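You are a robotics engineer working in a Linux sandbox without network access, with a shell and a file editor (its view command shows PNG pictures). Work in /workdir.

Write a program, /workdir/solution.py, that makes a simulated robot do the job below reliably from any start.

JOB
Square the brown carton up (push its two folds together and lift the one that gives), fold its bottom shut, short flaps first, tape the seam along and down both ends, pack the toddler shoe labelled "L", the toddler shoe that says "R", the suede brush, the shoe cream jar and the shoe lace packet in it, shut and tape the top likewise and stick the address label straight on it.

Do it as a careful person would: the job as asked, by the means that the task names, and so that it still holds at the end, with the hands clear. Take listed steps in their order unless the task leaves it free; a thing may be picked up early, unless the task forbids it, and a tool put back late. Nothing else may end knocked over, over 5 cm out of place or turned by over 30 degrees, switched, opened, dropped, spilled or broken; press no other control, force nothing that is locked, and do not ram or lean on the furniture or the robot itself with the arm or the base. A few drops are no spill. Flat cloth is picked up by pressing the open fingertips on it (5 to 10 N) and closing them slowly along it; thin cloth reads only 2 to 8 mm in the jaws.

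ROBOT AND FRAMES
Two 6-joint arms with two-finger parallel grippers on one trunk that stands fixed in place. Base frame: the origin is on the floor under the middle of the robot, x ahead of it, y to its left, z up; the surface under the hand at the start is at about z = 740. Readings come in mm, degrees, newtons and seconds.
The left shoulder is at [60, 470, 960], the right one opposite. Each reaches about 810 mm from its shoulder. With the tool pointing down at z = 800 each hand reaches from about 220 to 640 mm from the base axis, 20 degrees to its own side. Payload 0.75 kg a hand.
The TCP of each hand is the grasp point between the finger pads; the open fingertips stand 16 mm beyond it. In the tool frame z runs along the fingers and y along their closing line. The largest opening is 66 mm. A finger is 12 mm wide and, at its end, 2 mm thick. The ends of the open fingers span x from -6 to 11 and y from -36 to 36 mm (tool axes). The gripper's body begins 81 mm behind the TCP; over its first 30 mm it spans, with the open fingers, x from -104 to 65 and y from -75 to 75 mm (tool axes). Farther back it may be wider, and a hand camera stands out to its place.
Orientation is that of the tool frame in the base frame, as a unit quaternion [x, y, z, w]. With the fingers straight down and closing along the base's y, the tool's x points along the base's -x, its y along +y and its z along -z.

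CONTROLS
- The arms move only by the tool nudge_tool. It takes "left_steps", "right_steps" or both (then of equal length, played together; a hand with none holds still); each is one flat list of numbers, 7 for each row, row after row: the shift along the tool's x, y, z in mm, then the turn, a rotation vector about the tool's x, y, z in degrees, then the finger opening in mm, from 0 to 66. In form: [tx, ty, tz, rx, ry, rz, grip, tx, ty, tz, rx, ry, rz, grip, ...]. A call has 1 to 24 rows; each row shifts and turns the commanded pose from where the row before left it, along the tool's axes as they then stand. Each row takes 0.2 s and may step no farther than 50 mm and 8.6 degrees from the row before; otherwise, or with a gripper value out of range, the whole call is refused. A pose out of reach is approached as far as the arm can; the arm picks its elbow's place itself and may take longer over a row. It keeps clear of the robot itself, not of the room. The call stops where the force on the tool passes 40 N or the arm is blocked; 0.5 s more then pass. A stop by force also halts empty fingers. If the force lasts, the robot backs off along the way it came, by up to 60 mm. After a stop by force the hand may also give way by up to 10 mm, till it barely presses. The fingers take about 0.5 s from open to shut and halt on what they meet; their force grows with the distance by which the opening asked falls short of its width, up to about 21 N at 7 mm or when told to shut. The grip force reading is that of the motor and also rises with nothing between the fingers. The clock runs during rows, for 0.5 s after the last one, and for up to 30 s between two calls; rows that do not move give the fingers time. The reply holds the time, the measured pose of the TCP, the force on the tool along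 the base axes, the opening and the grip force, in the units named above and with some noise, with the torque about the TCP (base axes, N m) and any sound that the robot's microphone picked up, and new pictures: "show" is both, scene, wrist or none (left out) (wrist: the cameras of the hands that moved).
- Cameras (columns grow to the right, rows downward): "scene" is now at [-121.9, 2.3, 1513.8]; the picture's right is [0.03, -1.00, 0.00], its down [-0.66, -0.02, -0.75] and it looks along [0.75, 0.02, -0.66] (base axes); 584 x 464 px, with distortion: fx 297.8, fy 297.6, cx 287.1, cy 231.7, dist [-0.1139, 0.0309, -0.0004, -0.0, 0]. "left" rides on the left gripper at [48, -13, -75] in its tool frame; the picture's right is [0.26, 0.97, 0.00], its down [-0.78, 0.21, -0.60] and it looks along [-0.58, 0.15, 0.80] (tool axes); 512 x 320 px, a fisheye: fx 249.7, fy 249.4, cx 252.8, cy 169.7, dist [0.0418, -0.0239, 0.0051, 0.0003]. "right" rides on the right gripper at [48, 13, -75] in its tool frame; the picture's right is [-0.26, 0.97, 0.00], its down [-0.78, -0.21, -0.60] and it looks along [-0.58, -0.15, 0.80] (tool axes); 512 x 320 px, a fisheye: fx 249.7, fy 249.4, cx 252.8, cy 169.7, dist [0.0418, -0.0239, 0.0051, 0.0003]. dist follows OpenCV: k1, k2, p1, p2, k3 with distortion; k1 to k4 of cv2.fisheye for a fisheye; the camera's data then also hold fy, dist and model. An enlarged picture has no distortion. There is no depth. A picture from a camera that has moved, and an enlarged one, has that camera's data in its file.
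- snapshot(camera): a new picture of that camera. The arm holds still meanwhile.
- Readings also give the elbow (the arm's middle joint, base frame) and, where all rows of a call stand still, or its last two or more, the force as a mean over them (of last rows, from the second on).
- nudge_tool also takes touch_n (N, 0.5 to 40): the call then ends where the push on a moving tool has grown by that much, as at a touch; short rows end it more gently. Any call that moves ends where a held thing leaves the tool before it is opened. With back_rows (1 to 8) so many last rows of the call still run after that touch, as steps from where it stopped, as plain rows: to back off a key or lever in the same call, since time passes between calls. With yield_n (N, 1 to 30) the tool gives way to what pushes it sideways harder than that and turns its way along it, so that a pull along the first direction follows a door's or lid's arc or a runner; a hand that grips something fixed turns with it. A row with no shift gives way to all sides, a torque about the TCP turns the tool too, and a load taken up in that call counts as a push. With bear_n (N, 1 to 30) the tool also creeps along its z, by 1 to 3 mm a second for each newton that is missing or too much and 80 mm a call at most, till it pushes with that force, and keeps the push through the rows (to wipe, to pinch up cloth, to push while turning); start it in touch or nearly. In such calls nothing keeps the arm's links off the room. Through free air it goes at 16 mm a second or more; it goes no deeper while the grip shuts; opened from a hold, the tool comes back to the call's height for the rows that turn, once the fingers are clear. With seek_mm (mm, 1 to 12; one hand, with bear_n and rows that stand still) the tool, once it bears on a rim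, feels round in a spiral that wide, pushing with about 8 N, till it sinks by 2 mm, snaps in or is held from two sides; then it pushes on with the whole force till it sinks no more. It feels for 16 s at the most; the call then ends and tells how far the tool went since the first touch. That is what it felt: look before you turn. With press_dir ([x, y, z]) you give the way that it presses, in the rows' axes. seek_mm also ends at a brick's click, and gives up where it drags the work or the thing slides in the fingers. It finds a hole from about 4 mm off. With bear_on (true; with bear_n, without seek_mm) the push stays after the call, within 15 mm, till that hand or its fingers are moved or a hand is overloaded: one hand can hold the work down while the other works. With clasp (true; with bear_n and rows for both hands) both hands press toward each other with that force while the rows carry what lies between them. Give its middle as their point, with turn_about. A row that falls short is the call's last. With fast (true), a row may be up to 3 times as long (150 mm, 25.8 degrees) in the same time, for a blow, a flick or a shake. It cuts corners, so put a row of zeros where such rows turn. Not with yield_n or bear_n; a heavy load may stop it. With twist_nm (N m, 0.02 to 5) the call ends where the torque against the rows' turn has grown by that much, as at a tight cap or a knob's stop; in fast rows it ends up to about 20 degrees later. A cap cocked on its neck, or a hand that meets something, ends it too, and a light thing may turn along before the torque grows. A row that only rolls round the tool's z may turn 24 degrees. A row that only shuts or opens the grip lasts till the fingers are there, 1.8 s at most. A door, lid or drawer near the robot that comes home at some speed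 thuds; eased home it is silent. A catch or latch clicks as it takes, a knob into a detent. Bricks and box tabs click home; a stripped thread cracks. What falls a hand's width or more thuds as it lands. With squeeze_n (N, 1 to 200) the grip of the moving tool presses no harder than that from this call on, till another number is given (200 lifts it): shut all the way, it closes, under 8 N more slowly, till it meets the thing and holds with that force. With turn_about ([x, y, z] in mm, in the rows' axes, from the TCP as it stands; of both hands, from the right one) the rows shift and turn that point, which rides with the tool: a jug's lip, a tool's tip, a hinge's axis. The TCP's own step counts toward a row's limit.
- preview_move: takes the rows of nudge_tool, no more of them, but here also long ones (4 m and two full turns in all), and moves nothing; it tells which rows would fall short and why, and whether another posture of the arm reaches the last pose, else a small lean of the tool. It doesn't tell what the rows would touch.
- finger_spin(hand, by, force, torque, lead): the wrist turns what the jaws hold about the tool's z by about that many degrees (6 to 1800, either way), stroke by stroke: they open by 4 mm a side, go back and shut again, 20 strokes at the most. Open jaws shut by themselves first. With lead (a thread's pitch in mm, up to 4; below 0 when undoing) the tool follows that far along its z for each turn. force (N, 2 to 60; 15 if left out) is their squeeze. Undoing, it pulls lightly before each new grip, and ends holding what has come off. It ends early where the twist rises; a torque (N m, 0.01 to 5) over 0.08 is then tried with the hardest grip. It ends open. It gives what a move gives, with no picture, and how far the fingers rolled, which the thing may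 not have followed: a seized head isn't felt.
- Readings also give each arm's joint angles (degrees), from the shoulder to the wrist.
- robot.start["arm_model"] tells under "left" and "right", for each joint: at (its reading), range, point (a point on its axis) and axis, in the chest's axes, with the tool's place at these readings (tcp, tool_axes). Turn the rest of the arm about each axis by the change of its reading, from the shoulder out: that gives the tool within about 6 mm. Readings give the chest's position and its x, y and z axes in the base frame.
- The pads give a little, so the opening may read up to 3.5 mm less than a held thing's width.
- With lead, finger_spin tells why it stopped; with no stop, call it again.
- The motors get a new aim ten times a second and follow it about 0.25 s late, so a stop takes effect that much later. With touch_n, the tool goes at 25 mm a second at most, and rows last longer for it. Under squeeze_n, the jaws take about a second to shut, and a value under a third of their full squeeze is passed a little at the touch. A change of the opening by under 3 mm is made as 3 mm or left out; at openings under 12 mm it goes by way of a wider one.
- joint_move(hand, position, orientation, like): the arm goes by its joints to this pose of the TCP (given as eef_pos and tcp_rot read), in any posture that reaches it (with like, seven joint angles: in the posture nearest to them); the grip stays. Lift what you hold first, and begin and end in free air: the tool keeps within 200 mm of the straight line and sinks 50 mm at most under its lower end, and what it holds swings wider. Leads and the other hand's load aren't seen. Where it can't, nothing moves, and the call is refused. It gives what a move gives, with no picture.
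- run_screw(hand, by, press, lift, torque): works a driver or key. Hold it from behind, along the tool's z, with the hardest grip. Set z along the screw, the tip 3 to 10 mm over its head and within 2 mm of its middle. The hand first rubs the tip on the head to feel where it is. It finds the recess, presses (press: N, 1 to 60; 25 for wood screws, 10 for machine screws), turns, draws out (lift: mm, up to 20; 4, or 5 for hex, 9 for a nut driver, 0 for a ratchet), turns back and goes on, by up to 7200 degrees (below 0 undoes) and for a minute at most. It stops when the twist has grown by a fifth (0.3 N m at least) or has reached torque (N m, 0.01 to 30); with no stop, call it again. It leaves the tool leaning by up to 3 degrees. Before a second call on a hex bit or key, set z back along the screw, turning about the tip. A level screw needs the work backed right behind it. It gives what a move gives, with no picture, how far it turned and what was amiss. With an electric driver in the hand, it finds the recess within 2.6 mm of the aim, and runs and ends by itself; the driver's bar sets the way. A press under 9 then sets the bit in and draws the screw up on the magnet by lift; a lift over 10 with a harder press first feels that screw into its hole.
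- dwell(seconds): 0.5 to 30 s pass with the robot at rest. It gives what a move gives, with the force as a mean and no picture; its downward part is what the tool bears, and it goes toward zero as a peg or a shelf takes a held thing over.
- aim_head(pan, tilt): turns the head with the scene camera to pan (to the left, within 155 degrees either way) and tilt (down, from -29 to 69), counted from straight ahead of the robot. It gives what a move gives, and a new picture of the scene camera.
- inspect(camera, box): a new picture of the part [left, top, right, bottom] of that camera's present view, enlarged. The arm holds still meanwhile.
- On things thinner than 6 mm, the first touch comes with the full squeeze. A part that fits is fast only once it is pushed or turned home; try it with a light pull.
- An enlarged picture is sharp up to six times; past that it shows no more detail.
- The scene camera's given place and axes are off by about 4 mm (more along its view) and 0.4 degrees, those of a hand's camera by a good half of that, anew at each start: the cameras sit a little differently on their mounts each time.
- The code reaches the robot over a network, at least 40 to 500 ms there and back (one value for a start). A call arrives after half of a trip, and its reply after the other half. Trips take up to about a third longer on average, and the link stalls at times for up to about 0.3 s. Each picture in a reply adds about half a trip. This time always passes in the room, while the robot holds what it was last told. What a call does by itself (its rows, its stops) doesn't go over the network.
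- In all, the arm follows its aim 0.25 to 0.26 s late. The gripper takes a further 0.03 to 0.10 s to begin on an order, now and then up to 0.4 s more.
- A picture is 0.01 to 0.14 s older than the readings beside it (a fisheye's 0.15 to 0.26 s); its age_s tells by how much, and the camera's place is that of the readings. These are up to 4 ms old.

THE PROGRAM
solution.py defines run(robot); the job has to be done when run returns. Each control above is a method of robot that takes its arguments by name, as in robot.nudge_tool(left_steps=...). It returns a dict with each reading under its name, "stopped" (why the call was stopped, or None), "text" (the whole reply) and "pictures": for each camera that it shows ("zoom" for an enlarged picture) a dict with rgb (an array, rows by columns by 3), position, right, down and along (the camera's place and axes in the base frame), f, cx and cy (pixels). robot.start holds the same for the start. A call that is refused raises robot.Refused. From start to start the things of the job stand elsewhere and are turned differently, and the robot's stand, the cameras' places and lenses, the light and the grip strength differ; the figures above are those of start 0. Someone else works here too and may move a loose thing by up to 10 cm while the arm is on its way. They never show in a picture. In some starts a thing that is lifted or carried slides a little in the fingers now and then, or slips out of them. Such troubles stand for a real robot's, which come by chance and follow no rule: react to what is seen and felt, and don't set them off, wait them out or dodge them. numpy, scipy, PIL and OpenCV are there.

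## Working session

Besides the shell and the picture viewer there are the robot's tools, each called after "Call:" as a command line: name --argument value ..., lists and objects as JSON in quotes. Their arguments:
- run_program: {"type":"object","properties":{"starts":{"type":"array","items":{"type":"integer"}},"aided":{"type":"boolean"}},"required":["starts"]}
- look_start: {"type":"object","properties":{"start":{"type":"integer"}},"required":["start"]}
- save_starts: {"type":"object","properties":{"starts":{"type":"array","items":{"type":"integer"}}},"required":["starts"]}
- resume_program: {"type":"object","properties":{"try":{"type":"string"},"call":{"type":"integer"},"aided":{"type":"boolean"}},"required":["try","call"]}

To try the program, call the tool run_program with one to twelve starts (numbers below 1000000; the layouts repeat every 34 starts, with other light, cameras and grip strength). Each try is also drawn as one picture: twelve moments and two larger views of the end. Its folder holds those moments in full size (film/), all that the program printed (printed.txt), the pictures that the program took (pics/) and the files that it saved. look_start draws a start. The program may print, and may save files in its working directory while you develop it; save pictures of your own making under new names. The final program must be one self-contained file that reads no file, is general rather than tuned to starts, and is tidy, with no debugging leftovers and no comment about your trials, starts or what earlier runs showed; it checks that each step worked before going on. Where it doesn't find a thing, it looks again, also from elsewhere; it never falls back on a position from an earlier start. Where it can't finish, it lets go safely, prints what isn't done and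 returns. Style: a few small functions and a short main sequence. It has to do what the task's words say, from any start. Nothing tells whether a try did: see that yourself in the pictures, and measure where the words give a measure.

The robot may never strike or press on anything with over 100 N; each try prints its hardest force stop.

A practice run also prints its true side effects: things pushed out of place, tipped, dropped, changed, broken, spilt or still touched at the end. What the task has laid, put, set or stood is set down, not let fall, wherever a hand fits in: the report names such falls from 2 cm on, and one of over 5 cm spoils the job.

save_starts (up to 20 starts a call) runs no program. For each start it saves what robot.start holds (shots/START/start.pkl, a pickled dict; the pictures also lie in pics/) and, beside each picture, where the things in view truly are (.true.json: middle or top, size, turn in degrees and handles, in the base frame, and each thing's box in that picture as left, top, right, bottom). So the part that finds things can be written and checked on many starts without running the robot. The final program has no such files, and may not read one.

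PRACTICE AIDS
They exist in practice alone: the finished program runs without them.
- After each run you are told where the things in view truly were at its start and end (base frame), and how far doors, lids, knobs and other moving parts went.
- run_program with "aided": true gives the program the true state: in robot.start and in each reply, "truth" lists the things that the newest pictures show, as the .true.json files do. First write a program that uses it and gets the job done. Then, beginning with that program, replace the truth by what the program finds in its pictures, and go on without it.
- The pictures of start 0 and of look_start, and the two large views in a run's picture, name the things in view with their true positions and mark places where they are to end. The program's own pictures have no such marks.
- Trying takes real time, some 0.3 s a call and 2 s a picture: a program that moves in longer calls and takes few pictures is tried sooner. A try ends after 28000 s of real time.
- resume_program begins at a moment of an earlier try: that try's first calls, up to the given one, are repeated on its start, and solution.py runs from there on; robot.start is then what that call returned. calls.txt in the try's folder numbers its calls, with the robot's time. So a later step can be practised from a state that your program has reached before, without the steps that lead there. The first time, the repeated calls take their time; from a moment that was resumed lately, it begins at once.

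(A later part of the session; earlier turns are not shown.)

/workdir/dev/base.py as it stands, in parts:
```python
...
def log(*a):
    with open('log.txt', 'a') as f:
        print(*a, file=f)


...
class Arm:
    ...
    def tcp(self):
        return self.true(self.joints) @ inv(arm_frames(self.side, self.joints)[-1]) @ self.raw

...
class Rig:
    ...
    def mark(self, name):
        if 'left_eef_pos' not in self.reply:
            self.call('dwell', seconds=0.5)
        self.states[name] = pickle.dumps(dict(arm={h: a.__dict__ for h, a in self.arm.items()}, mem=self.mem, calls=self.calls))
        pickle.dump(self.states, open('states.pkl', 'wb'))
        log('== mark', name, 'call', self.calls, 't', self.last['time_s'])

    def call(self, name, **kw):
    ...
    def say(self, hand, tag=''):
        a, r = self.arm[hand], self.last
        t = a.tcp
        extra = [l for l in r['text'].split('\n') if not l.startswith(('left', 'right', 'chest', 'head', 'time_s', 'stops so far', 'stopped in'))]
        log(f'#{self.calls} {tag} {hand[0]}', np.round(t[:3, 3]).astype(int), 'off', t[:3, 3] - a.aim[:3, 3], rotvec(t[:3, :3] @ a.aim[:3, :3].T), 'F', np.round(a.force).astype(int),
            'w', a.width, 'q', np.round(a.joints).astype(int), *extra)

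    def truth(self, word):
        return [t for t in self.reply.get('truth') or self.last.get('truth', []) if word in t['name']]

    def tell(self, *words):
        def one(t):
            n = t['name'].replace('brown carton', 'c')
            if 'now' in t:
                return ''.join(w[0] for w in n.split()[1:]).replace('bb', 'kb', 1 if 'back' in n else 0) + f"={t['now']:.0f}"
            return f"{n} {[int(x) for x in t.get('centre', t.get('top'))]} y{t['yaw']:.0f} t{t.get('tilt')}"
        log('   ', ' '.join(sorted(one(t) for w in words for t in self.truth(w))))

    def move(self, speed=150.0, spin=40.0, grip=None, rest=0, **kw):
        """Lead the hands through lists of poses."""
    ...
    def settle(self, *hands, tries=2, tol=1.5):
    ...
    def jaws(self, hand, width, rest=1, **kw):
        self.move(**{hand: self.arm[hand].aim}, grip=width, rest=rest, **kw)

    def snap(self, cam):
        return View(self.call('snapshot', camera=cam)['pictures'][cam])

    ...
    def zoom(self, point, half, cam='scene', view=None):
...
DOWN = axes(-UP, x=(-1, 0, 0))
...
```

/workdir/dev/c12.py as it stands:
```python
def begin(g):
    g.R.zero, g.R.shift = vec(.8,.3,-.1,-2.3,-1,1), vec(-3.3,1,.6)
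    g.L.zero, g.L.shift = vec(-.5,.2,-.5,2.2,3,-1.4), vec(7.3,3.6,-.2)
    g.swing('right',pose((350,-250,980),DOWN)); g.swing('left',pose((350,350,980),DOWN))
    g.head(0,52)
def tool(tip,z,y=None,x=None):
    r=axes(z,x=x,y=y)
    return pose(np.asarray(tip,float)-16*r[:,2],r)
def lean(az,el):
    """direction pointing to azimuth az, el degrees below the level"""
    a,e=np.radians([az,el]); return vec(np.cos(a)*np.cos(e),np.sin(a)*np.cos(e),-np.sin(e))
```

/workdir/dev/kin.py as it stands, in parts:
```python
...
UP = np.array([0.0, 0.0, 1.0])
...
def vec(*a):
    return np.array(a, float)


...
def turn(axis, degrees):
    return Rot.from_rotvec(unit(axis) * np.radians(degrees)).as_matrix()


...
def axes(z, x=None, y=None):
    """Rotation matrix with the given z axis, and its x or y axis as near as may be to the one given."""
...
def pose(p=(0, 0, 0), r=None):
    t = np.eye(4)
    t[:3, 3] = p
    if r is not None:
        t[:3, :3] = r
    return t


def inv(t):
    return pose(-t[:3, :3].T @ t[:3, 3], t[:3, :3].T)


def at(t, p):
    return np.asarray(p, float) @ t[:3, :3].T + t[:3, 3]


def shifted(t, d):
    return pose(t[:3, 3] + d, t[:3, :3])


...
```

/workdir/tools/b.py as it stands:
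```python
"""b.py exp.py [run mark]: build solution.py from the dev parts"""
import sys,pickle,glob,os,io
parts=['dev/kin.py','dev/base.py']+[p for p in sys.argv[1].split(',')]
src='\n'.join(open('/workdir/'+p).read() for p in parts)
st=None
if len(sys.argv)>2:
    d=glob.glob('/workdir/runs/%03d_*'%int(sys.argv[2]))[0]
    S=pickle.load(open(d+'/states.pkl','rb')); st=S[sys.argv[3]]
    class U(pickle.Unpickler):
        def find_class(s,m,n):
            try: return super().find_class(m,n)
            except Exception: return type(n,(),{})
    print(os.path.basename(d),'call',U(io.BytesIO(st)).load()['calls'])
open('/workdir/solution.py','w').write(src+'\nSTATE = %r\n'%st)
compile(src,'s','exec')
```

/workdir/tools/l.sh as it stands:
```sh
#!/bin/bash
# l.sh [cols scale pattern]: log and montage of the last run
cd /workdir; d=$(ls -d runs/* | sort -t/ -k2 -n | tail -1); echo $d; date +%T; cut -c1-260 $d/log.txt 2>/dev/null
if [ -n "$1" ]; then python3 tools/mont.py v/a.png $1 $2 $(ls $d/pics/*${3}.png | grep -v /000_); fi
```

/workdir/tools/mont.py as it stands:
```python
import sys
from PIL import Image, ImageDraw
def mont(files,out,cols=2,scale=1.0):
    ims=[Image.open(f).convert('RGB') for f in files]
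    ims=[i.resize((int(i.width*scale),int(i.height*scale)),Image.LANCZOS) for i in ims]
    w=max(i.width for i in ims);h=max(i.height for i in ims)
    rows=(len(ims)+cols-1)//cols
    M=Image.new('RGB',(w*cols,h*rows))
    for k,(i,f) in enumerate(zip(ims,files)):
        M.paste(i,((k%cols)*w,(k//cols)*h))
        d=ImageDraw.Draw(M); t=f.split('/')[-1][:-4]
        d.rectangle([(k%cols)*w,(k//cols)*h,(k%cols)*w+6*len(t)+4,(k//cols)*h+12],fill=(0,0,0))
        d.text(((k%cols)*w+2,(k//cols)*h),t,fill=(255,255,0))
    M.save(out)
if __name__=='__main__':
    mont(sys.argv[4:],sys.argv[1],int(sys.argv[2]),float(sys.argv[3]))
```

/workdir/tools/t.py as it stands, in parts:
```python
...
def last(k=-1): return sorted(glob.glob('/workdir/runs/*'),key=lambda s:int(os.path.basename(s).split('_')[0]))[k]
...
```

Call:
run_program --starts '[12]' --aided true

```text
start 12: the program ran to its end; ended at 28 s after 17 calls; force stops 0; side effects: pc gun is still touched; picture: runs/009_start12/film.png
truly, at the start (base frame, mm): brown carton middle [441.0, 100.0, 742.0], turned -90.0 degrees; toddler shoe middle [371.0, 385.0, 762.0], turned 0.0 degrees; brown carton inside top [396.0, 100.0, 828.0], turned -90.0 degrees; toddler shoe middle [669.0, 396.0, 762.0], turned -71.0 degrees; suede brush middle [504.0, 267.0, 754.0], turned -34.0 degrees; shoe cream jar middle [558.0, 453.0, 759.0], turned -73.0 degrees; shoe lace packet middle [606.0, 263.0, 751.0], turned -88.0 degrees; address label middle [511.0, -450.0, 815.0], turned -90.0 degrees; brown carton back bottom flap middle [347.0, -70.0, 752.0], turned to 0.0 degrees (shut 90.0, open 0.0); brown carton back wall middle [441.0, -70.0, 752.0], turned to 178.0 degrees (shut 90.0, open 0.0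); brown carton front bottom flap middle [347.0, 100.0, 742.0], turned to 0.0 degrees (shut 90.0, open 0.0); brown carton back top flap middle [535.0, -70.0, 752.0], turned to 0.0 degrees (shut 90.0, open 0.0); brown carton left bottom flap middle [351.0, 135.0, 749.0], turned to 0.0 degrees (shut 90.0, open 0.0); brown carton left wall middle [441.0, 135.0, 749.0], turned to 2.0 degrees (shut 90.0, open 0.0); red tape gun middle [455.0, -298.0, 769.0], turned 5.0 degrees; brown carton front top flap middle [535.0, 100.0, 742.0], turned to 0.0 degrees (shut 90.0, open 0.0)
truly, at the end (base frame, mm): brown carton middle [441.0, 100.0, 742.0], turned -90.0 degrees; toddler shoe middle [371.0, 385.0, 762.0], turned 0.0 degrees; brown carton inside top [396.0, 100.0, 828.0], turned -90.0 degrees; toddler shoe middle [669.0, 396.0, 762.0], turned -71.0 degrees; suede brush middle [504.0, 267.0, 754.0], turned -34.0 degrees; shoe cream jar middle [558.0, 453.0, 759.0], turned -73.0 degrees; shoe lace packet middle [606.0, 263.0, 751.0], turned -88.0 degrees; address label middle [511.0, -450.0, 815.0], turned -90.0 degrees; red tape gun middle [449.0, -299.0, 882.0], turned 4.0 degrees; label feeder middle [537.0, -450.0, 777.0], turned -90.0 degrees; brown carton right wall middle [441.0, -105.0, 745.0], turned to 2.0 degrees (shut 90.0, open 0.0); brown carton right bottom flap middle [351.0, -105.0, 745.0], turned to -0.0 degrees (shut 90.0, open 0.0); brown carton back wall middle [441.0, -70.0, 752.0], turned to 178.0 degrees (shut 90.0, open 0.0); brown carton back bottom flap middle [347.0, -70.0, 752.0], turned to 0.0 degrees (shut 90.0, open 0.0); brown carton left bottom flap middle [351.0, 135.0, 749.0], turned to 0.0 degrees (shut 90.0, open 0.0); brown carton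 left wall middle [441.0, 135.0, 749.0], turned to 2.0 degrees (shut 90.0, open 0.0)
truly, parts that move: brown carton back bottom flap turns from 90 (shut) to 0 (open) degrees: 0 at the start, 0 to 0 on the way, 0 at the end; brown carton back wall turns from 90 (shut) to 0 (open) degrees: 178 at the start, 178 to 178 on the way, 178 at the end; brown carton front bottom flap turns from 90 (shut) to 0 (open) degrees: 0 at the start, 0 to 0 on the way, 0 at the end; brown carton back top flap turns from 90 (shut) to 0 (open) degrees: 0 at the start, 0 to 0 on the way, 0 at the end; brown carton left bottom flap turns from 90 (shut) to 0 (open) degrees: 0 at the start, 0 to 0 on the way, 0 at the end; brown carton left wall turns from 90 (shut) to 0 (open) degrees: 2 at the start, 2 to 2 on the way, 2 at the end; brown carton front top flap turns from 90 (shut) to 0 (open) degrees: 0 at the start, 0 to 0 on the way, 0 at the end; brown carton right wall turns from 90 (shut) to 0 (open) degrees: 2 at the start, 2 to 2 on the way, 2 at the end
```

```bash
cd /workdir; tools/l.sh 4 0.7
```

```text
runs/009_start12
20:59:22
#7  r [ 414 -319  768] off [-2.8 -2.7 -5.7] [-0.5  0.8 -0.3] F [-2 -1 -2] w 40.0 q [ 22  28 111   2  42  17]
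== mark pre call 9 t 12.3
#10  r [ 414 -319  769] off [-2.1 -2.1 -5.3] [-0.4  0.7 -0.3] F [ 3  2 -1] w 21.8 q [ 22  28 111   2  42  17]
  gun  [([455.0, -298.0, 769.0], 5.0, 0, [307.0, 125.0, 58.0], [740.0, 798.0])] grip 20.0 M [-0.25, 0.33, 0.0]
#11  r [ 415 -319  782] off [-1.8 -2.8 -2.2] [-0.4  0.5 -0.2] F [  0  -1 -10] w 21.8 q [ 22  26 111   2  44  17]
  gun  [([456.0, -299.0, 779.0], 5.0, 4, [307.0, 125.0, 58.0], [738.0, 819.0])] grip 19.8 M [0.0, -0.04, 0.04]
#12  r [ 414 -319  801] off [-2.7 -2.8 -3.5] [-0.4  0.5 -0.4] F [ 1  0 -9] w 21.8 q [ 22  24 111   2  47  17]
  gun  [([455.0, -299.0, 793.0], 5.0, 10, [307.0, 125.0, 58.0], [738.0, 848.0])] grip 20.1 M [-0.1, -0.08, 0.01]
#13  r [ 414 -319  847] off [-2.9 -2.7 -7.4] [-0.4  1.  -0.2] F [ -1   0 -10] w 21.8 q [ 22  18 109   2  55  17]
  gun  [([454.0, -298.0, 827.0], 5.0, 24, [307.0, 125.0, 58.0], [736.0, 917.0])] grip 20.4 M [-0.08, -0.03, 0.04]
#14  r [ 412 -319  913] off [ -4.5  -3.  -11.3] [-0.6  1.3 -0.1] F [ -1   1 -10] w 21.8 q [ 22  12 104   2  67  17]
  gun  [([447.0, -299.0, 879.0], 4.0, 42, [307.0, 125.0, 58.0], [754.0, 1004.0])] grip 19.3 M [-0.03, 0.0, 0.01]
#17  r [ 413 -319  915] off [-3.3 -2.7 -8.7] [-0.5  0.9 -0.1] F [ 1  2 -7] w 21.8 q [ 22  11 104   2  67  17]
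  gun  [([449.0, -299.0, 882.0], 4.0, 42, [307.0, 125.0, 58.0], [757.0, 1006.0])] grip 20.1 M [-0.02, 0.04, 0.03]
== mark up call 17 t 28.2
== mark end call 17 t 28.2
```

View /workdir/v/a.png

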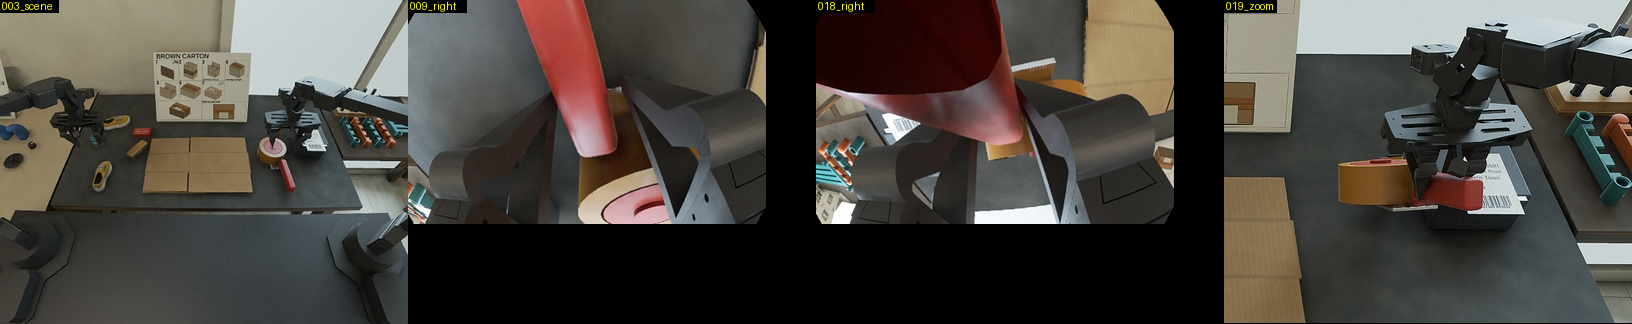

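```bash
cd /workdir
cat > dev/e5.py <<'EOF'
def gunrel(g,tag=''):
    t=g.truth('tape gun')
    log('  gun',tag,[(x['centre'],x['yaw'],x['tilt'],x['foot_top_z'],at(inv(g.R.tcp),x['centre'])) for x in t], 'M',g.last['right_wrist_torque'])
def gun_pose(G,tilt):
    """gun frame (origin on the table plane) tipped up about its front end"""
    piv=pose((152,0,0))
    return G@piv@pose(r=turn((0,1,0),tilt))@inv(piv)
def hand_on(Gp,rel):
    return Gp@tool(vec(-62,-15,26),lean(0,rel),y=(0,1,0))
def main(g):
    begin(g)
    G=pose((455,-298,740),turn(UP,5))
    T=hand_on(G,65)
    g.move(right=shifted(T,UP*70),grip=40); g.move(right=T,speed=80,rest=1); g.settle('right'); g.say('right')
    g.mark('pre')
    g.jaws('right',0,rest=3); g.say('right'); gunrel(g)
    g.move(right=[hand_on(gun_pose(G,35*s),65*(1-s)) for s in np.linspace(0,1,9)],speed=80,spin=25,rest=2); g.say('right'); gunrel(g)
    g.snap('right'); g.zoom(g.R.tcp[:3,3]+vec(40,0,0),200)
    g.move(right=[hand_on(gun_pose(G,a),0) for a in np.linspace(35,68,7)],speed=80,spin=25,rest=2); g.say('right'); gunrel(g)
    T=g.R.aim
    g.move(right=pose(vec(420,-300,1060),turn(UP,5)@DOWN),speed=80,spin=25,rest=2); g.say('right'); gunrel(g)
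    g.snap('right'); g.zoom(g.R.tcp[:3,3]+vec(0,0,-40),200)
    g.mark('up')
    for phi in (30,60,80,0,-30,-60,0):
        g.move(right=pose(vec(400,-250,1060),turn((1,0,0),phi)@DOWN),spin=25,rest=2); g.say('right',phi); gunrel(g)
    g.mark('up2')
EOF
python3 tools/b.py dev/c12.py,dev/e5.py
```

```text
(no output)
```

Call:
run_program --starts '[12]' --aided true

```text
start 12: the program crashed; ended at 39 s after 21 calls; force stops 0; side effects: pc gun is still touched; picture: runs/010_start12/film.png
truly, at the start (base frame, mm): brown carton middle [441.0, 100.0, 742.0], turned -90.0 degrees; toddler shoe middle [371.0, 385.0, 762.0], turned 0.0 degrees; brown carton inside top [396.0, 100.0, 828.0], turned -90.0 degrees; toddler shoe middle [669.0, 396.0, 762.0], turned -71.0 degrees; suede brush middle [504.0, 267.0, 754.0], turned -34.0 degrees; shoe cream jar middle [558.0, 453.0, 759.0], turned -73.0 degrees; shoe lace packet middle [606.0, 263.0, 751.0], turned -88.0 degrees; address label middle [511.0, -450.0, 815.0], turned -90.0 degrees; brown carton back bottom flap middle [347.0, -70.0, 752.0], turned to 0.0 degrees (shut 90.0, open 0.0); brown carton back wall middle [441.0, -70.0, 752.0], turned to 178.0 degrees (shut 90.0, open 0.0); brown carton front bottom flap middle [347.0, 100.0, 742.0], turned to 0.0 degrees (shut 90.0, open 0.0); brown carton back top flap middle [535.0, -70.0, 752.0], turned to 0.0 degrees (shut 90.0, open 0.0); brown carton left bottom flap middle [351.0, 135.0, 749.0], turned to 0.0 degrees (shut 90.0, open 0.0); brown carton left wall middle [441.0, 135.0, 749.0], turned to 2.0 degrees (shut 90.0, open 0.0); red tape gun middle [455.0, -298.0, 769.0], turned 5.0 degrees; brown carton front top flap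 middle [535.0, 100.0, 742.0], turned to 0.0 degrees (shut 90.0, open 0.0)
truly, at the end (base frame, mm): brown carton middle [441.0, 100.0, 742.0], turned -90.0 degrees; toddler shoe middle [371.0, 385.0, 762.0], turned 0.0 degrees; brown carton inside top [396.0, 100.0, 828.0], turned -90.0 degrees; toddler shoe middle [669.0, 396.0, 762.0], turned -71.0 degrees; suede brush middle [504.0, 267.0, 754.0], turned -34.0 degrees; shoe cream jar middle [558.0, 453.0, 759.0], turned -73.0 degrees; shoe lace packet middle [606.0, 263.0, 751.0], turned -88.0 degrees; address label middle [511.0, -450.0, 815.0], turned -90.0 degrees; red tape gun middle [425.0, -271.0, 975.0], turned -53.0 degrees; brown carton left bottom flap middle [351.0, 135.0, 749.0], turned to 0.0 degrees (shut 90.0, open 0.0); brown carton left wall middle [441.0, 135.0, 749.0], turned to 2.0 degrees (shut 90.0, open 0.0); brown carton front bottom flap middle [347.0, 100.0, 742.0], turned to 0.0 degrees (shut 90.0, open 0.0); brown carton right bottom flap middle [351.0, -105.0, 745.0], turned to -0.0 degrees (shut 90.0, open 0.0); brown carton back wall middle [441.0, -70.0, 752.0], turned to 178.0 degrees (shut 90.0, open 0.0); brown carton back bottom flap middle [347.0, -70.0, 752.0], turned to 0.0 degrees (shut 90.0, open 0.0); brown carton left top flap middle [531.0, 135.0, 749.0], turned to 0.0 degrees (shut 90.0, open 0.0)
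truly, parts that move: brown carton back bottom flap turns from 90 (shut) to 0 (open) degrees: 0 at the start, 0 to 0 on the way, 0 at the end; brown carton back wall turns from 90 (shut) to 0 (open) degrees: 178 at the start, 178 to 178 on the way, 178 at the end; brown carton front bottom flap turns from 90 (shut) to 0 (open) degrees: 0 at the start, 0 to 0 on the way, 0 at the end; brown carton back top flap turns from 90 (shut) to 0 (open) degrees: 0 at the start, 0 to 0 on the way, 0 at the end; brown carton left bottom flap turns from 90 (shut) to 0 (open) degrees: 0 at the start, 0 to 0 on the way, 0 at the end; brown carton left wall turns from 90 (shut) to 0 (open) degrees: 2 at the start, 2 to 2 on the way, 2 at the end; brown carton front top flap turns from 90 (shut) to 0 (open) degrees: 0 at the start, 0 to 0 on the way, 0 at the end; brown carton right wall turns from 90 (shut) to 0 (open) degrees: 2 at the start, 2 to 2 on the way, 2 at the end
Traceback (most recent call last):
  File "solution.py", line 349, in run
    main(g)
    ~~~~^^^
  File "solution.py", line 390, in main
    g.move(right=pose(vec(400,-250,1060),turn((1,0,0),phi)@DOWN),spin=25,rest=2); g.say('right',phi); gunrel(g)
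    ~~~~~~^^^^^^^^^^^^^^^^^^^^^^^^^^^^^^^^^^^^^^^^^^^^^^^^^^^^^^^^^^^^^^^^^^^^^^
  File "solution.py", line 293, in move
    c = a.lead(s[h])
  File "solution.py", line 208, in lead
    raise RuntimeError(f'{self.hand} out of reach {t[:3,3]} {q}')
RuntimeError: right out of reach [ 400. -250. 1060.] [ 47.3  32.8  57.8 -40.9 128.   32.3]
```

```bash
cd /workdir; tools/l.sh 3 0.8
```

```text
runs/010_start12
21:02:15
#7  r [ 384 -321  775] off [-3.3 -2.  -5.7] [-0.2  1.  -0.2] F [-1 -1 -4] w 40.0 q [ 29  18 135 -64  12  88]
== mark pre call 7 t 10.9
#8  r [ 385 -321  775] off [-3.1 -1.8 -5.2] [-0.2  1.  -0.2] F [ 0 -1  0] w 21.8 q [ 29  18 135 -63  12  87]
  gun  [([455.0, -298.0, 769.0], 5.0, 0, [740.0, 798.0], array([-63.2,  16.7,  34.9]))] M [0.07, 0.14, 0.13]
#9  r [ 428 -317  879] off [ -6.5  -2.1 -14.3] [-1.1  2.4  0.5] F [ 1  3 -8] w 21.8 q [  32    6  141 -122   28  143]
  gun  [([502.0, -293.0, 856.0], 5.0, 15, [787.0, 924.0], array([-28.1,  17.1,  73.7]))] M [-0.02, 0.67, 0.12]
#12  r [ 543 -306  948] off [ -3.   -1.2 -15. ] [-0.9  1.7  0.3] F [-11  -4  -7] w 21.8 q [20 20 87 -5 55 18]
  gun  [([593.0, -285.0, 889.0], 4.0, 47, [756.0, 1022.0], array([-28.3,  17.3,  73.1]))] M [-0.03, 0.02, 0.03]
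#13  r [ 422 -299 1045] off [  1.6   1.3 -14.6] [-0.8  1.9 -0.1] F [ 3  1 -8] w 21.8 q [24 10 80  2 93 19]
  gun  [([445.0, -280.0, 970.0], 3.0, 69, [815.0, 1125.0], array([-27.5,  17.5,  74.3]))] M [0.0, -0.1, 0.0]
== mark up call 16 t 25.4
#17 30 r [ 400 -252 1044] off [ -0.   -1.6 -15.8] [-1.7  1.8  0.1] F [10  4 -2] w 21.8 q [18  2 95 30 77 13]
  gun  [([426.0, -201.0, 986.0], 50.0, 72, [821.0, 1151.0], array([-27.9,  17.3,  74.5]))] M [-0.38, 0.38, 0.12]
#18 60 r [ 401 -252 1045] off [  0.9  -1.8 -15.2] [-1.6  1.7 -0.3] F [0 1 0] w 21.8 q [  7   2 109  64  74 -14]
  gun  [([428.0, -179.0, 1019.0], 64.0, 80, [884.0, 1154.0], array([-27.5,  16.9,  75.2]))] M [-0.56, 0.05, -0.19]
#19 80 r [ 400 -252 1046] off [ -0.1  -1.5 -13.8] [-1.4  2.   0. ] F [ 1  2 -2] w 21.8 q [  3   7 117  84  82 -31]
  gun  [([427.0, -174.0, 1046.0], 67.0, 87, [950.0, 1142.0], array([-27.1,  16.1,  75.9]))] M [-0.67, 0.17, -0.14]
#20 0 r [ 400 -250 1048] off [  0.2  -0.3 -11.8] [-0.6  1.4 -0.3] F [-8 -5 -9] w 21.8 q [32 10 79  2 93 32]
  gun  [([425.0, -235.0, 972.0], -5.0, 69, [817.0, 1128.0], array([-26.6,  16.3,  75.4]))] M [0.12, -0.05, 0.03]
#21 -30 r [ 399 -247 1049] off [ -0.5   2.9 -11.5] [-0.4  1.4  0.3] F [-8 -8 -9] w 21.8 q [ 42  23  65 -20 114  36]
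  gun  [([425.0, -271.0, 975.0], -53.0, 72, [811.0, 1139.0], array([-27.1,  16.1,  75.1]))] M [0.39, 0.01, 0.07]
== mark end call 21 t 39.2
```

View /workdir/v/a.png

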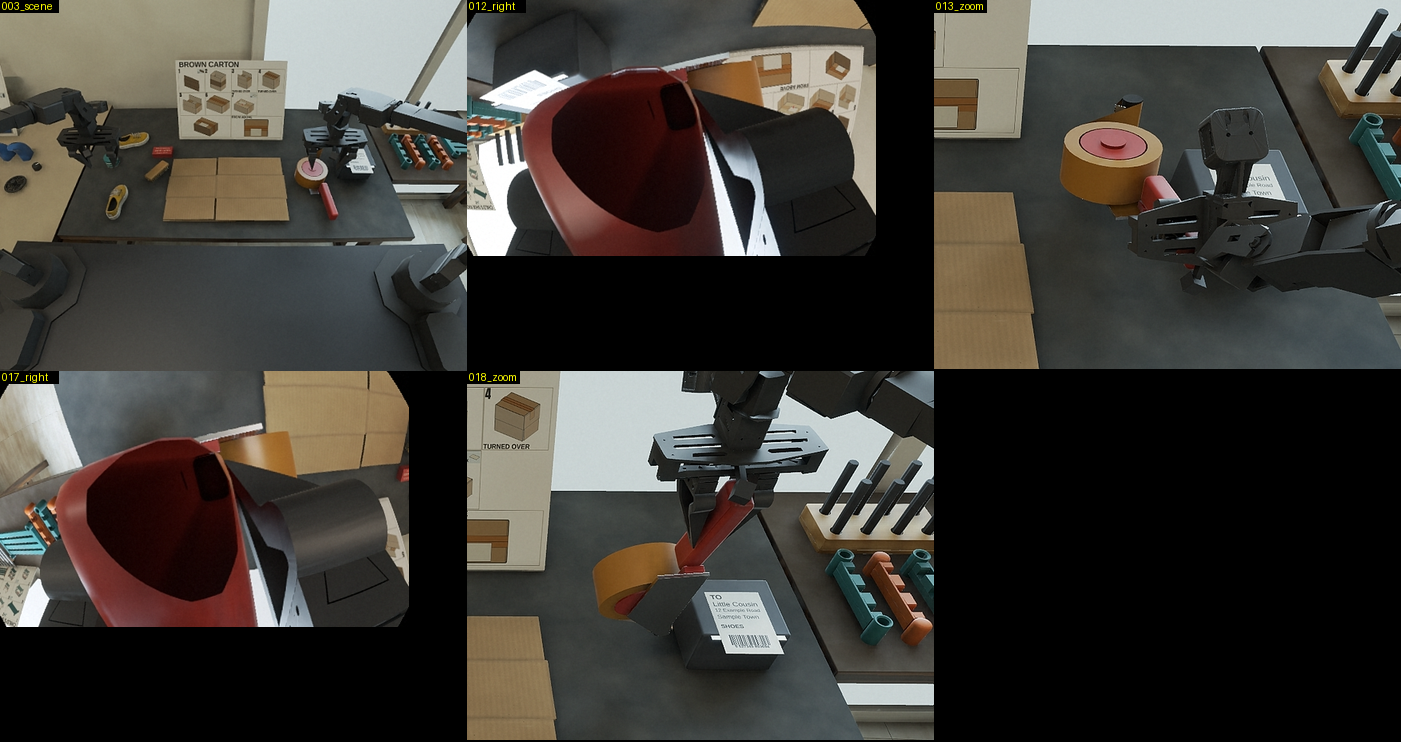

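```bash
cd /workdir; cat > dev/e6.py <<'EOF'
def gunrel(g,tag=''):
    t=g.truth('tape gun')
    log('  gun',tag,[(x['centre'],x['yaw'],x['tilt'],at(inv(g.R.tcp),x['centre'])) for x in t], 'M',g.last['right_wrist_torque'], [t['name'] for t in g.truth('tape') if 'gun' not in t['name']])
RHO=21.5
GUN=pose((-27.5,17.3,74.3),axes((-np.cos(np.radians(RHO)),0,-np.sin(np.radians(RHO))),y=(0,1,0)))
ROLLER=GUN@pose((142,-51.5,-1))
def roller(p,phi):
    return pose(p,turn((1,0,0),phi)@axes((1,0,0),y=(0,1,0)))@inv(ROLLER)
def main(g):
    g.move(left=tool((500,190,790),lean(-45,60),y=(1,1,0)),right=roller((400,60,810),35),grip=0,spin=25)
    g.move(left=tool((500,190,746),lean(-45,60),y=(1,1,0)),speed=50,rest=1);g.say('left')
    g.settle('right');g.say('right');gunrel(g)
    g.zoom(vec(400,0,790),130)
    for z in (775,768,764,760,756):
        g.move(right=roller((400,60,z),35),speed=40,rest=2);g.say('right',z);gunrel(g)
    g.mark('down')
    for y in (40,0,-60,-120):
        g.move(right=roller((400,y,758),35),speed=50,rest=2);g.say('right',y);gunrel(g)
        if y in (0,-120): g.zoom(vec(400,-20,790),130)
    g.mark('laid')
    g.move(right=roller((400,-120,790),35),speed=40,rest=2);g.say('right');gunrel(g)
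    g.zoom(vec(400,-80,790),100)
    for phi in (0,-20,-35):
        g.move(right=roller((400,-130+phi/2,800),phi),speed=40,spin=20,rest=2);g.say('right');gunrel(g)
        g.zoom(vec(400,-80,790),100)
EOF
python3 tools/b.py dev/c12.py,dev/e6.py 10 up
```

```text
010_start12 call 16
```

Call:
resume_program --try "010_start12" --call 16 --aided true

```text
start 12: the program crashed; ended at 55 s after 20 calls; force stops 0; side effects: pc carton left top is still touched; pc gun is still touched; picture: runs/011_start12/film.png
truly, at the start (base frame, mm): brown carton middle [441.0, 100.0, 742.0], turned -90.0 degrees; toddler shoe middle [371.0, 385.0, 762.0], turned 0.0 degrees; brown carton inside top [396.0, 100.0, 828.0], turned -90.0 degrees; toddler shoe middle [669.0, 396.0, 762.0], turned -71.0 degrees; suede brush middle [504.0, 267.0, 754.0], turned -34.0 degrees; shoe cream jar middle [558.0, 453.0, 759.0], turned -73.0 degrees; shoe lace packet middle [606.0, 263.0, 751.0], turned -88.0 degrees; address label middle [511.0, -450.0, 815.0], turned -90.0 degrees; brown carton back bottom flap middle [347.0, -70.0, 752.0], turned to 0.0 degrees (shut 90.0, open 0.0); brown carton back wall middle [441.0, -70.0, 752.0], turned to 178.0 degrees (shut 90.0, open 0.0); brown carton front bottom flap middle [347.0, 100.0, 742.0], turned to 0.0 degrees (shut 90.0, open 0.0); brown carton back top flap middle [535.0, -70.0, 752.0], turned to 0.0 degrees (shut 90.0, open 0.0); brown carton left bottom flap middle [351.0, 135.0, 749.0], turned to 0.0 degrees (shut 90.0, open 0.0); brown carton left wall middle [441.0, 135.0, 749.0], turned to 2.0 degrees (shut 90.0, open 0.0); red tape gun middle [455.0, -298.0, 769.0], turned 5.0 degrees; brown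 carton front top flap middle [535.0, 100.0, 742.0], turned to 0.0 degrees (shut 90.0, open 0.0)
truly, at the end (base frame, mm): brown carton middle [447.0, 97.0, 742.0], turned -92.0 degrees; toddler shoe middle [371.0, 385.0, 762.0], turned 0.0 degrees; brown carton inside top [402.0, 98.0, 829.0], turned -92.0 degrees; toddler shoe middle [669.0, 396.0, 762.0], turned -71.0 degrees; suede brush middle [504.0, 267.0, 754.0], turned -34.0 degrees; shoe cream jar middle [558.0, 453.0, 759.0], turned -73.0 degrees; shoe lace packet middle [606.0, 263.0, 751.0], turned -88.0 degrees; address label middle [511.0, -450.0, 815.0], turned -90.0 degrees; brown carton left top flap middle [538.0, 130.0, 748.0], turned to 0.2 degrees (shut 90.0, open 0.0); brown carton left wall middle [448.0, 132.0, 748.0], turned to 2.0 degrees (shut 90.0, open 0.0); red tape gun middle [401.0, -162.0, 920.0], turned 90.0 degrees; brown carton front top flap middle [541.0, 94.0, 742.0], turned to 0.1 degrees (shut 90.0, open 0.0); brown carton left bottom flap middle [358.0, 134.0, 748.0], turned to 0.2 degrees (shut 90.0, open 0.0); brown carton front bottom flap middle [353.0, 99.0, 742.0], turned to 0.0 degrees (shut 90.0, open 0.0); brown carton right bottom flap middle [351.0, -106.0, 745.0], turned to -0.0 degrees (shut 90.0, open 0.0); brown carton back top flap middle [536.0, -75.0, 752.0], turned to 0.0 degrees (shut 90.0, open 0.0)
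truly, parts that move: brown carton back bottom flap turns from 90 (shut) to 0 (open) degrees: 0 at the start, 0 to 0 on the way, 0 at the end; brown carton back wall turns from 90 (shut) to 0 (open) degrees: 178 at the start, 178 to 178 on the way, 178 at the end; brown carton front bottom flap turns from 90 (shut) to 0 (open) degrees: 0 at the start, 0 to 0 on the way, 0 at the end; brown carton back top flap turns from 90 (shut) to 0 (open) degrees: 0 at the start, 0 to 0 on the way, 0 at the end; brown carton left bottom flap turns from 90 (shut) to 0 (open) degrees: 0 at the start, 0 to 0.2 on the way, 0.2 at the end; brown carton left wall turns from 90 (shut) to 0 (open) degrees: 2 at the start, 2 to 2 on the way, 2 at the end; brown carton front top flap turns from 90 (shut) to 0 (open) degrees: 0 at the start, 0 to 0.1 on the way, 0.1 at the end; brown carton left top flap turns from 90 (shut) to 0 (open) degrees: 0 at the start, 0 to 0.2 on the way, 0.2 at the end
Traceback (most recent call last):
  File "solution.py", line 349, in run
    main(g)
    ~~~~^^^
  File "solution.py", line 389, in main
    g.move(right=roller((400,-130+phi/2,800),phi),speed=40,spin=20,rest=2);g.say('right');gunrel(g)
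    ~~~~~~^^^^^^^^^^^^^^^^^^^^^^^^^^^^^^^^^^^^^^^^^^^^^^^^^^^^^^^^^^^^^^^^
  File "solution.py", line 293, in move
    c = a.lead(s[h])
  File "solution.py", line 208, in lead
    raise RuntimeError(f'{self.hand} out of reach {t[:3,3]} {q}')
RuntimeError: right out of reach [ 402.6  -95.8 1021.2] None
```

```bash
cd /workdir; tools/l.sh 3 0.8
```

```text
runs/011_start12
21:04:48
#18  l [495 192 766] off [ 1.  -3.2  5.7] [-0.3 -0.6 -0.3] F [-9  5 17] w 0.0 q [ 31  35 106  35   9 -48]
#20  r [ 403  -37 1004] off [ 0.4  2.2 -7.1] [-0.4  0.6 -0.2] F [-3 -2 -7] w 21.8 q [37 38 52 43 89 29]
  gun  [([401.0, 23.0, 948.0], 88.0, 89, array([-27.8,  17.4,  74.8]))] M [-0.23, -0.11, -0.17] []
#22 775 r [402 -38 973] off [-0.8  0.8 -2.4] [-0.3  0.1  0.3] F [ 4  2 -2] w 21.8 q [37 38 58 43 84 25]
  gun  [([400.0, 21.0, 918.0], 88.0, 89, array([-27.6,  17.1,  74.3]))] M [-0.49, 0.14, 0.2] []
#23 768 r [401 -39 966] off [-1.6  0.1 -2.6] [-0.3  0.   0.4] F [3 2 0] w 21.8 q [37 38 60 43 83 24]
  gun  [([400.0, 21.0, 911.0], 88.0, 89, array([-28.5,  17.8,  74.2]))] M [-0.45, 0.14, 0.18] []
#24 764 r [401 -39 966] off [-1.8  0.4  1.2] [-0.2  0.   0.4] F [ 1 -1  0] w 21.8 q [37 38 60 43 83 24]
  gun  [([399.0, 21.0, 910.0], 88.0, 89, array([-28. ,  16.9,  74.9]))] M [-0.32, 0.06, 0.12] []
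#25 760 r [401 -37 965] off [-1.6  1.5  4.3] [0.  0.  0.5] F [1 1 3] w 21.8 q [37 38 60 43 83 24]
  gun  [([399.0, 22.0, 910.0], 88.0, 89, array([-27.7,  17. ,  74.2]))] M [-0.26, 0.11, 0.18] []
#26 756 r [402 -36 964] off [-1.1  2.8  7.1] [ 0.7 -0.3  0.5] F [2 1 5] w 21.8 q [37 38 60 44 83 23]
  gun  [([400.0, 24.0, 909.0], 88.0, 89, array([-28. ,  16.8,  74.6]))] M [-0.01, 0.22, 0.19] []
== mark down call 26 t 40.8
#27 40 r [402 -56 962] off [-0.9  2.9  2.8] [0.9 0.  0.3] F [10  8  1] w 21.8 q [35 35 65 44 82 20]
  gun  [([400.0, 6.0, 909.0], 88.0, 89, array([-27.6,  19.3,  74. ]))] M [0.25, 0.18, 0.13] []
#28 0 r [402 -95 962] off [-0.4  3.5  2.7] [0.8 0.1 0.1] F [11  7  2] w 21.8 q [32 31 74 44 81 15]
  gun  [([401.0, -34.0, 909.0], 88.0, 89, array([-27.8,  19. ,  73.5]))] M [0.47, 0.21, 0.14] []
#30 -60 r [ 402 -155  958] off [-0.9  3.9 -0.5] [ 0.9 -0.2  0. ] F [8 5 2] w 22.1 q [25 25 84 44 82  8]
  gun  [([401.0, -92.0, 907.0], 88.0, 89, array([-27.9,  20.9,  73.4]))] M [0.65, -0.05, -0.2] []
#31 -120 r [ 402 -216  958] off [-0.7  3.  -1.2] [ 1.  -0.1  0.1] F [5 4 2] w 22.1 q [18 21 91 42 84  0]
  gun  [([400.0, -153.0, 907.0], 88.0, 89, array([-26.8,  21.2,  73.2]))] M [0.67, -0.18, -0.22] []
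== mark laid call 33 t 51.2
#34  r [ 404 -220  976] off [  1.2  -1.5 -15.2] [-1.4  1.8 -0.4] F [ 0  0 -9] w 21.8 q [18 21 87 40 88  5]
  gun  [([401.0, -162.0, 919.0], 90.0, 91, array([-27.7,  17.3,  74.5]))] M [-0.19, -0.23, -0.21] []
== mark end call 36 t 54.8
```

View /workdir/v/a.png

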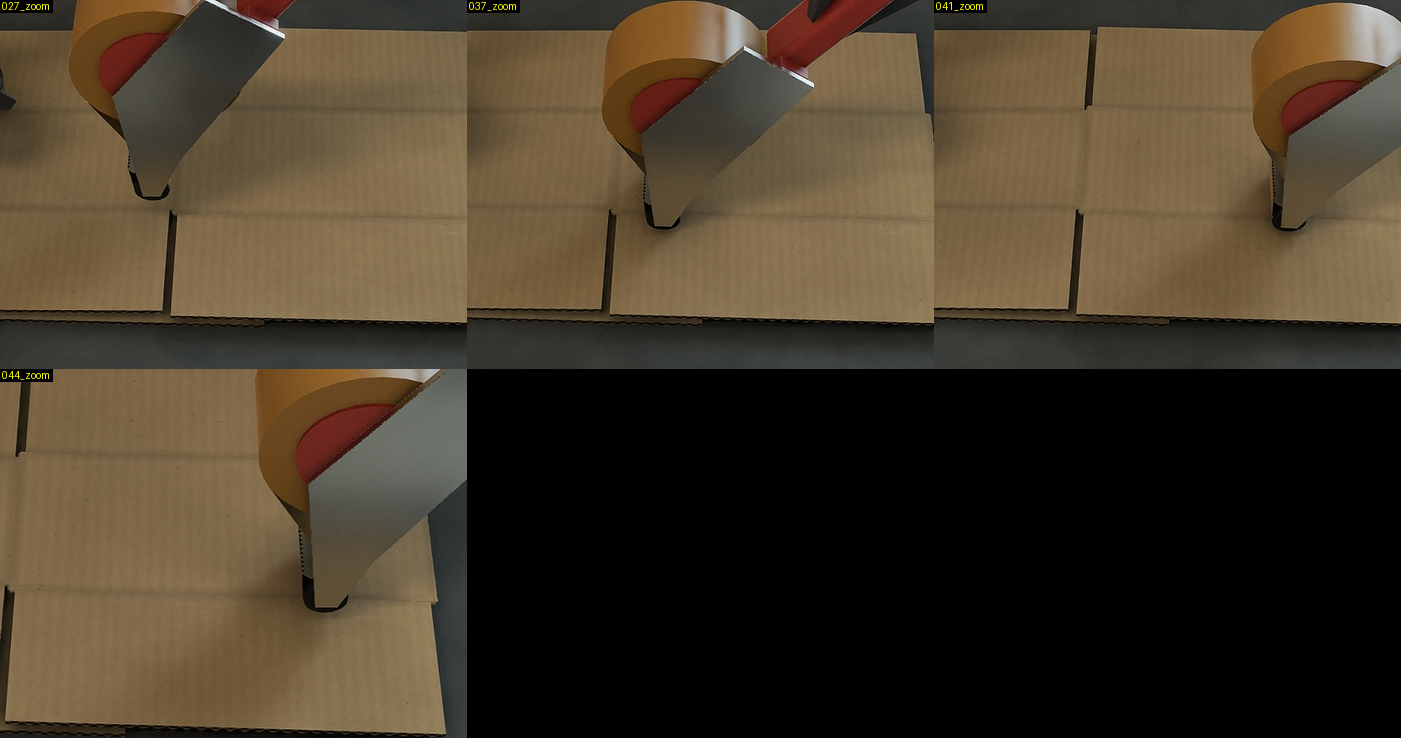

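```bash
cd /workdir; cat > dev/e7.py <<'EOF'
def main(g):
    g.zoom(vec(400,55,770),45)
    for z in (750,744):
        g.move(right=roller((400,60,z),35),speed=40,rest=4);g.say('right',z);gunrel(g)
    g.move(right=roller((400,30,746),35),speed=20,rest=2);g.say('right');gunrel(g)
    g.zoom(vec(400,45,770),45)
    g.move(right=roller((400,-60,746),35),speed=40,rest=2);g.say('right');gunrel(g)
    g.move(right=roller((400,-100,790),35),speed=40,rest=2);g.say('right');gunrel(g)
    g.zoom(vec(400,-30,770),100)
    g.move(right=roller((400,-130,790),0),speed=40,rest=2);g.say('right');gunrel(g)
    g.move(right=roller((400,-130,752),0),speed=40,rest=4);g.say('right');gunrel(g)
    g.move(right=roller((400,-170,752),0),speed=20,rest=2);g.say('right');gunrel(g)
    g.zoom(vec(400,-150,770),45)
    g.move(right=roller((400,-170,800),0),speed=40,rest=2);g.say('right');gunrel(g)
    g.move(left=tool((500,190,900),lean(-45,60),y=(1,1,0)))
    g.move(right=roller((400,-60,900),45),left=tool((400,40,880),lean(-90,30),y=(1,0,0)),grip={'left':66},rest=2)
    v=g.snap('left'); g.zoom(vec(400,-60,910),50,'left',v)
EOF
sed -i '/^def main/,$d' dev/e6.py; python3 tools/b.py dev/c12.py,dev/e6.py,dev/e7.py 11 down
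```

```text
011_start12 call 26
```

Call:
resume_program --try "011_start12" --call 26 --aided true

```text
start 12: the program crashed; ended at 56 s after 9 calls; force stops 0; side effects: pc carton left top is still touched; pc gun is still touched; picture: runs/012_start12/film.png
truly, at the start (base frame, mm): brown carton middle [441.0, 100.0, 742.0], turned -90.0 degrees; toddler shoe middle [371.0, 385.0, 762.0], turned 0.0 degrees; brown carton inside top [396.0, 100.0, 828.0], turned -90.0 degrees; toddler shoe middle [669.0, 396.0, 762.0], turned -71.0 degrees; suede brush middle [504.0, 267.0, 754.0], turned -34.0 degrees; shoe cream jar middle [558.0, 453.0, 759.0], turned -73.0 degrees; shoe lace packet middle [606.0, 263.0, 751.0], turned -88.0 degrees; address label middle [511.0, -450.0, 815.0], turned -90.0 degrees; brown carton back bottom flap middle [347.0, -70.0, 752.0], turned to 0.0 degrees (shut 90.0, open 0.0); brown carton back wall middle [441.0, -70.0, 752.0], turned to 178.0 degrees (shut 90.0, open 0.0); brown carton front bottom flap middle [347.0, 100.0, 742.0], turned to 0.0 degrees (shut 90.0, open 0.0); brown carton back top flap middle [535.0, -70.0, 752.0], turned to 0.0 degrees (shut 90.0, open 0.0); brown carton left bottom flap middle [351.0, 135.0, 749.0], turned to 0.0 degrees (shut 90.0, open 0.0); brown carton left wall middle [441.0, 135.0, 749.0], turned to 2.0 degrees (shut 90.0, open 0.0); red tape gun middle [455.0, -298.0, 769.0], turned 5.0 degrees; brown carton front top flap middle [535.0, 100.0, 742.0], turned to 0.0 degrees (shut 90.0, open 0.0)
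truly, at the end (base frame, mm): brown carton middle [447.0, 97.0, 742.0], turned -92.0 degrees; toddler shoe middle [371.0, 385.0, 762.0], turned 0.0 degrees; brown carton inside top [402.0, 98.0, 829.0], turned -92.0 degrees; toddler shoe middle [669.0, 396.0, 762.0], turned -71.0 degrees; suede brush middle [504.0, 267.0, 754.0], turned -34.0 degrees; shoe cream jar middle [558.0, 453.0, 759.0], turned -73.0 degrees; shoe lace packet middle [606.0, 263.0, 751.0], turned -88.0 degrees; address label middle [511.0, -450.0, 815.0], turned -90.0 degrees; brown carton left top flap middle [538.0, 130.0, 748.0], turned to 0.2 degrees (shut 90.0, open 0.0); brown carton left wall middle [448.0, 132.0, 748.0], turned to 2.0 degrees (shut 90.0, open 0.0); red tape gun middle [399.0, -142.0, 920.0], turned 90.0 degrees; brown carton front top flap middle [541.0, 94.0, 742.0], turned to 0.1 degrees (shut 90.0, open 0.0); brown carton left bottom flap middle [358.0, 134.0, 748.0], turned to 0.2 degrees (shut 90.0, open 0.0); brown carton front bottom flap middle [353.0, 99.0, 742.0], turned to 0.0 degrees (shut 90.0, open 0.0); brown carton right bottom flap middle [351.0, -106.0, 745.0], turned to -0.0 degrees (shut 90.0, open 0.0); brown carton back wall middle [442.0, -73.0, 752.0], turned to 178.0 degrees (shut 90.0, open 0.0)
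truly, parts that move: brown carton back bottom flap turns from 90 (shut) to 0 (open) degrees: 0 at the start, 0 to 0 on the way, 0 at the end; brown carton back wall turns from 90 (shut) to 0 (open) degrees: 178 at the start, 178 to 178 on the way, 178 at the end; brown carton front bottom flap turns from 90 (shut) to 0 (open) degrees: 0 at the start, 0 to 0 on the way, 0 at the end; brown carton back top flap turns from 90 (shut) to 0 (open) degrees: 0 at the start, 0 to 0 on the way, 0 at the end; brown carton left bottom flap turns from 90 (shut) to 0 (open) degrees: 0 at the start, 0 to 0.2 on the way, 0.2 at the end; brown carton left wall turns from 90 (shut) to 0 (open) degrees: 2 at the start, 2 to 2 on the way, 2 at the end; brown carton front top flap turns from 90 (shut) to 0 (open) degrees: 0 at the start, 0 to 0.1 on the way, 0.1 at the end; brown carton left top flap turns from 90 (shut) to 0 (open) degrees: 0 at the start, 0 to 0.2 on the way, 0.2 at the end
Traceback (most recent call last):
  File "solution.py", line 349, in run
    main(g)
    ~~~~^^^
  File "solution.py", line 384, in main
    g.move(right=roller((400,-130,790),0),speed=40,rest=2);g.say('right');gunrel(g)
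    ~~~~~~^^^^^^^^^^^^^^^^^^^^^^^^^^^^^^^^^^^^^^^^^^^^^^^^
  File "solution.py", line 293, in move
    c = a.lead(s[h])
  File "solution.py", line 208, in lead
    raise RuntimeError(f'{self.hand} out of reach {t[:3,3]} {q}')
RuntimeError: right out of reach [ 402.6  -95.8 1011.2] None
```

```bash
cd /workdir; tools/l.sh 3 0.8
```

```text
runs/012_start12
21:07:42
#28 750 r [402 -34 960] off [-1.   4.4  9.3] [ 1.5 -0.4  0.5] F [3 2 7] w 21.8 q [37 38 61 44 81 22]
  gun  [([400.0, 28.0, 908.0], 88.0, 88, array([-27.6,  19.2,  74.1]))] M [0.32, 0.21, 0.18] []
#29 744 r [401 -34 957] off [-1.2  5.  12.2] [ 1.8 -0.5  0.6] F [3 1 7] w 21.8 q [37 38 62 44 81 21]
  gun  [([400.0, 29.0, 906.0], 88.0, 88, array([-27.5,  19.9,  73.5]))] M [0.42, 0.25, 0.2] []
#30  r [401 -64 952] off [-1.9  5.1  5.3] [ 1.4 -0.3  0.4] F [10  8  2] w 22.6 q [34 34 69 45 80 17]
  gun  [([400.0, 1.0, 904.0], 88.0, 89, array([-27.8,  23.6,  72. ]))] M [0.51, 0.18, 0.17] []
#32  r [ 401 -154  951] off [-1.5  4.6  4.1] [ 1.8 -0.6  0.3] F [7 5 4] w 22.6 q [25 25 85 44 80  6]
  gun  [([400.0, -89.0, 904.0], 88.0, 89, array([-26.9,  24.1,  71.8]))] M [1.04, -0.02, -0.18] []
#33  r [ 402 -200  977] off [ -0.5  -1.6 -13.8] [-1.3  1.4 -0.2] F [ 8  4 -7] w 21.8 q [21 21 85 41 88  7]
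  gun  [([399.0, -142.0, 920.0], 90.0, 90, array([-27.4,  17. ,  75.1]))] M [-0.2, -0.2, -0.15] []
== mark end call 35 t 55.9
```

View /workdir/v/a.png

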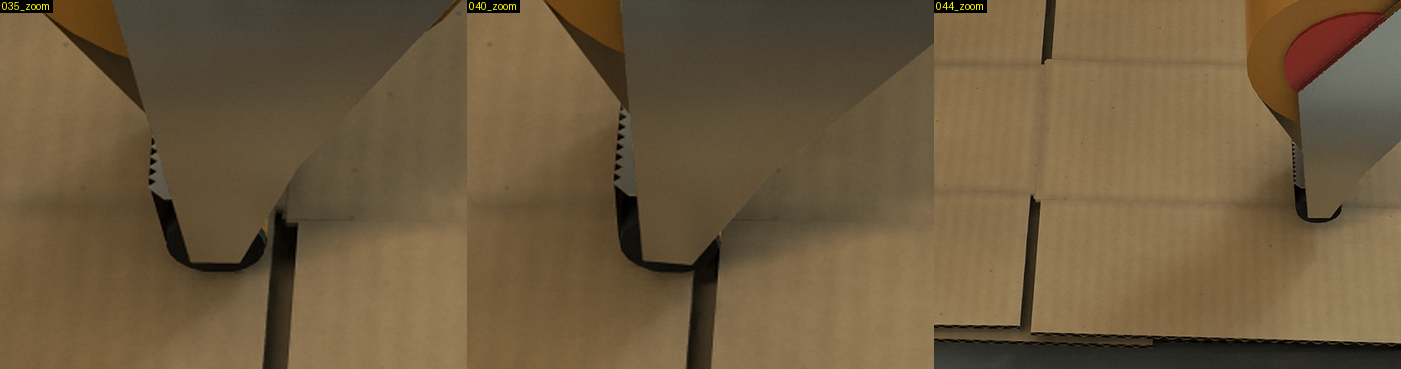

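```bash
cd /workdir
cat > dev/e8.py <<'EOF'
def main(g):
    begin(g)
    def L(y,z): return tool((425,y,z),lean(-65,47),y=(1,0.5,0))
    def R(y,z): return tool((420,y,z),lean(65,50),y=(-1,0.5,0))
    g.move(left=L(228,830),right=R(-200,830),grip=0)
    g.move(left=L(226,744),right=R(-198,744),speed=60,rest=1); g.settle('left','right'); g.say('left'); g.say('right')
    g.move(left=L(220,743),right=R(-188,743),speed=20,rest=1); g.say('left'); g.say('right'); g.tell('carton')
    g.mark('folds')
    def arc(a): 
        a=np.radians(a); return R(-20-172*np.cos(a)+7,746+172*np.sin(a)-12)
    prev=4
    for a in (10,25,50,75,90):
        g.move(right=[arc(b) for b in np.linspace(prev,a,5)[1:]],speed=60,rest=1); g.say('right',a); g.tell('carton'); prev=a
        if a in (25,90): g.zoom(vec(430,50,820),220)
    g.mark('sq90')
    g.move(right=shifted(g.R.aim,vec(0,-90,0)),speed=60,rest=3); g.tell('carton')
    g.call('dwell',seconds=5); g.tell('carton')
    g.zoom(vec(430,50,820),220)
EOF
python3 tools/b.py dev/c12.py,dev/e8.py
```

```text
(no output)
```

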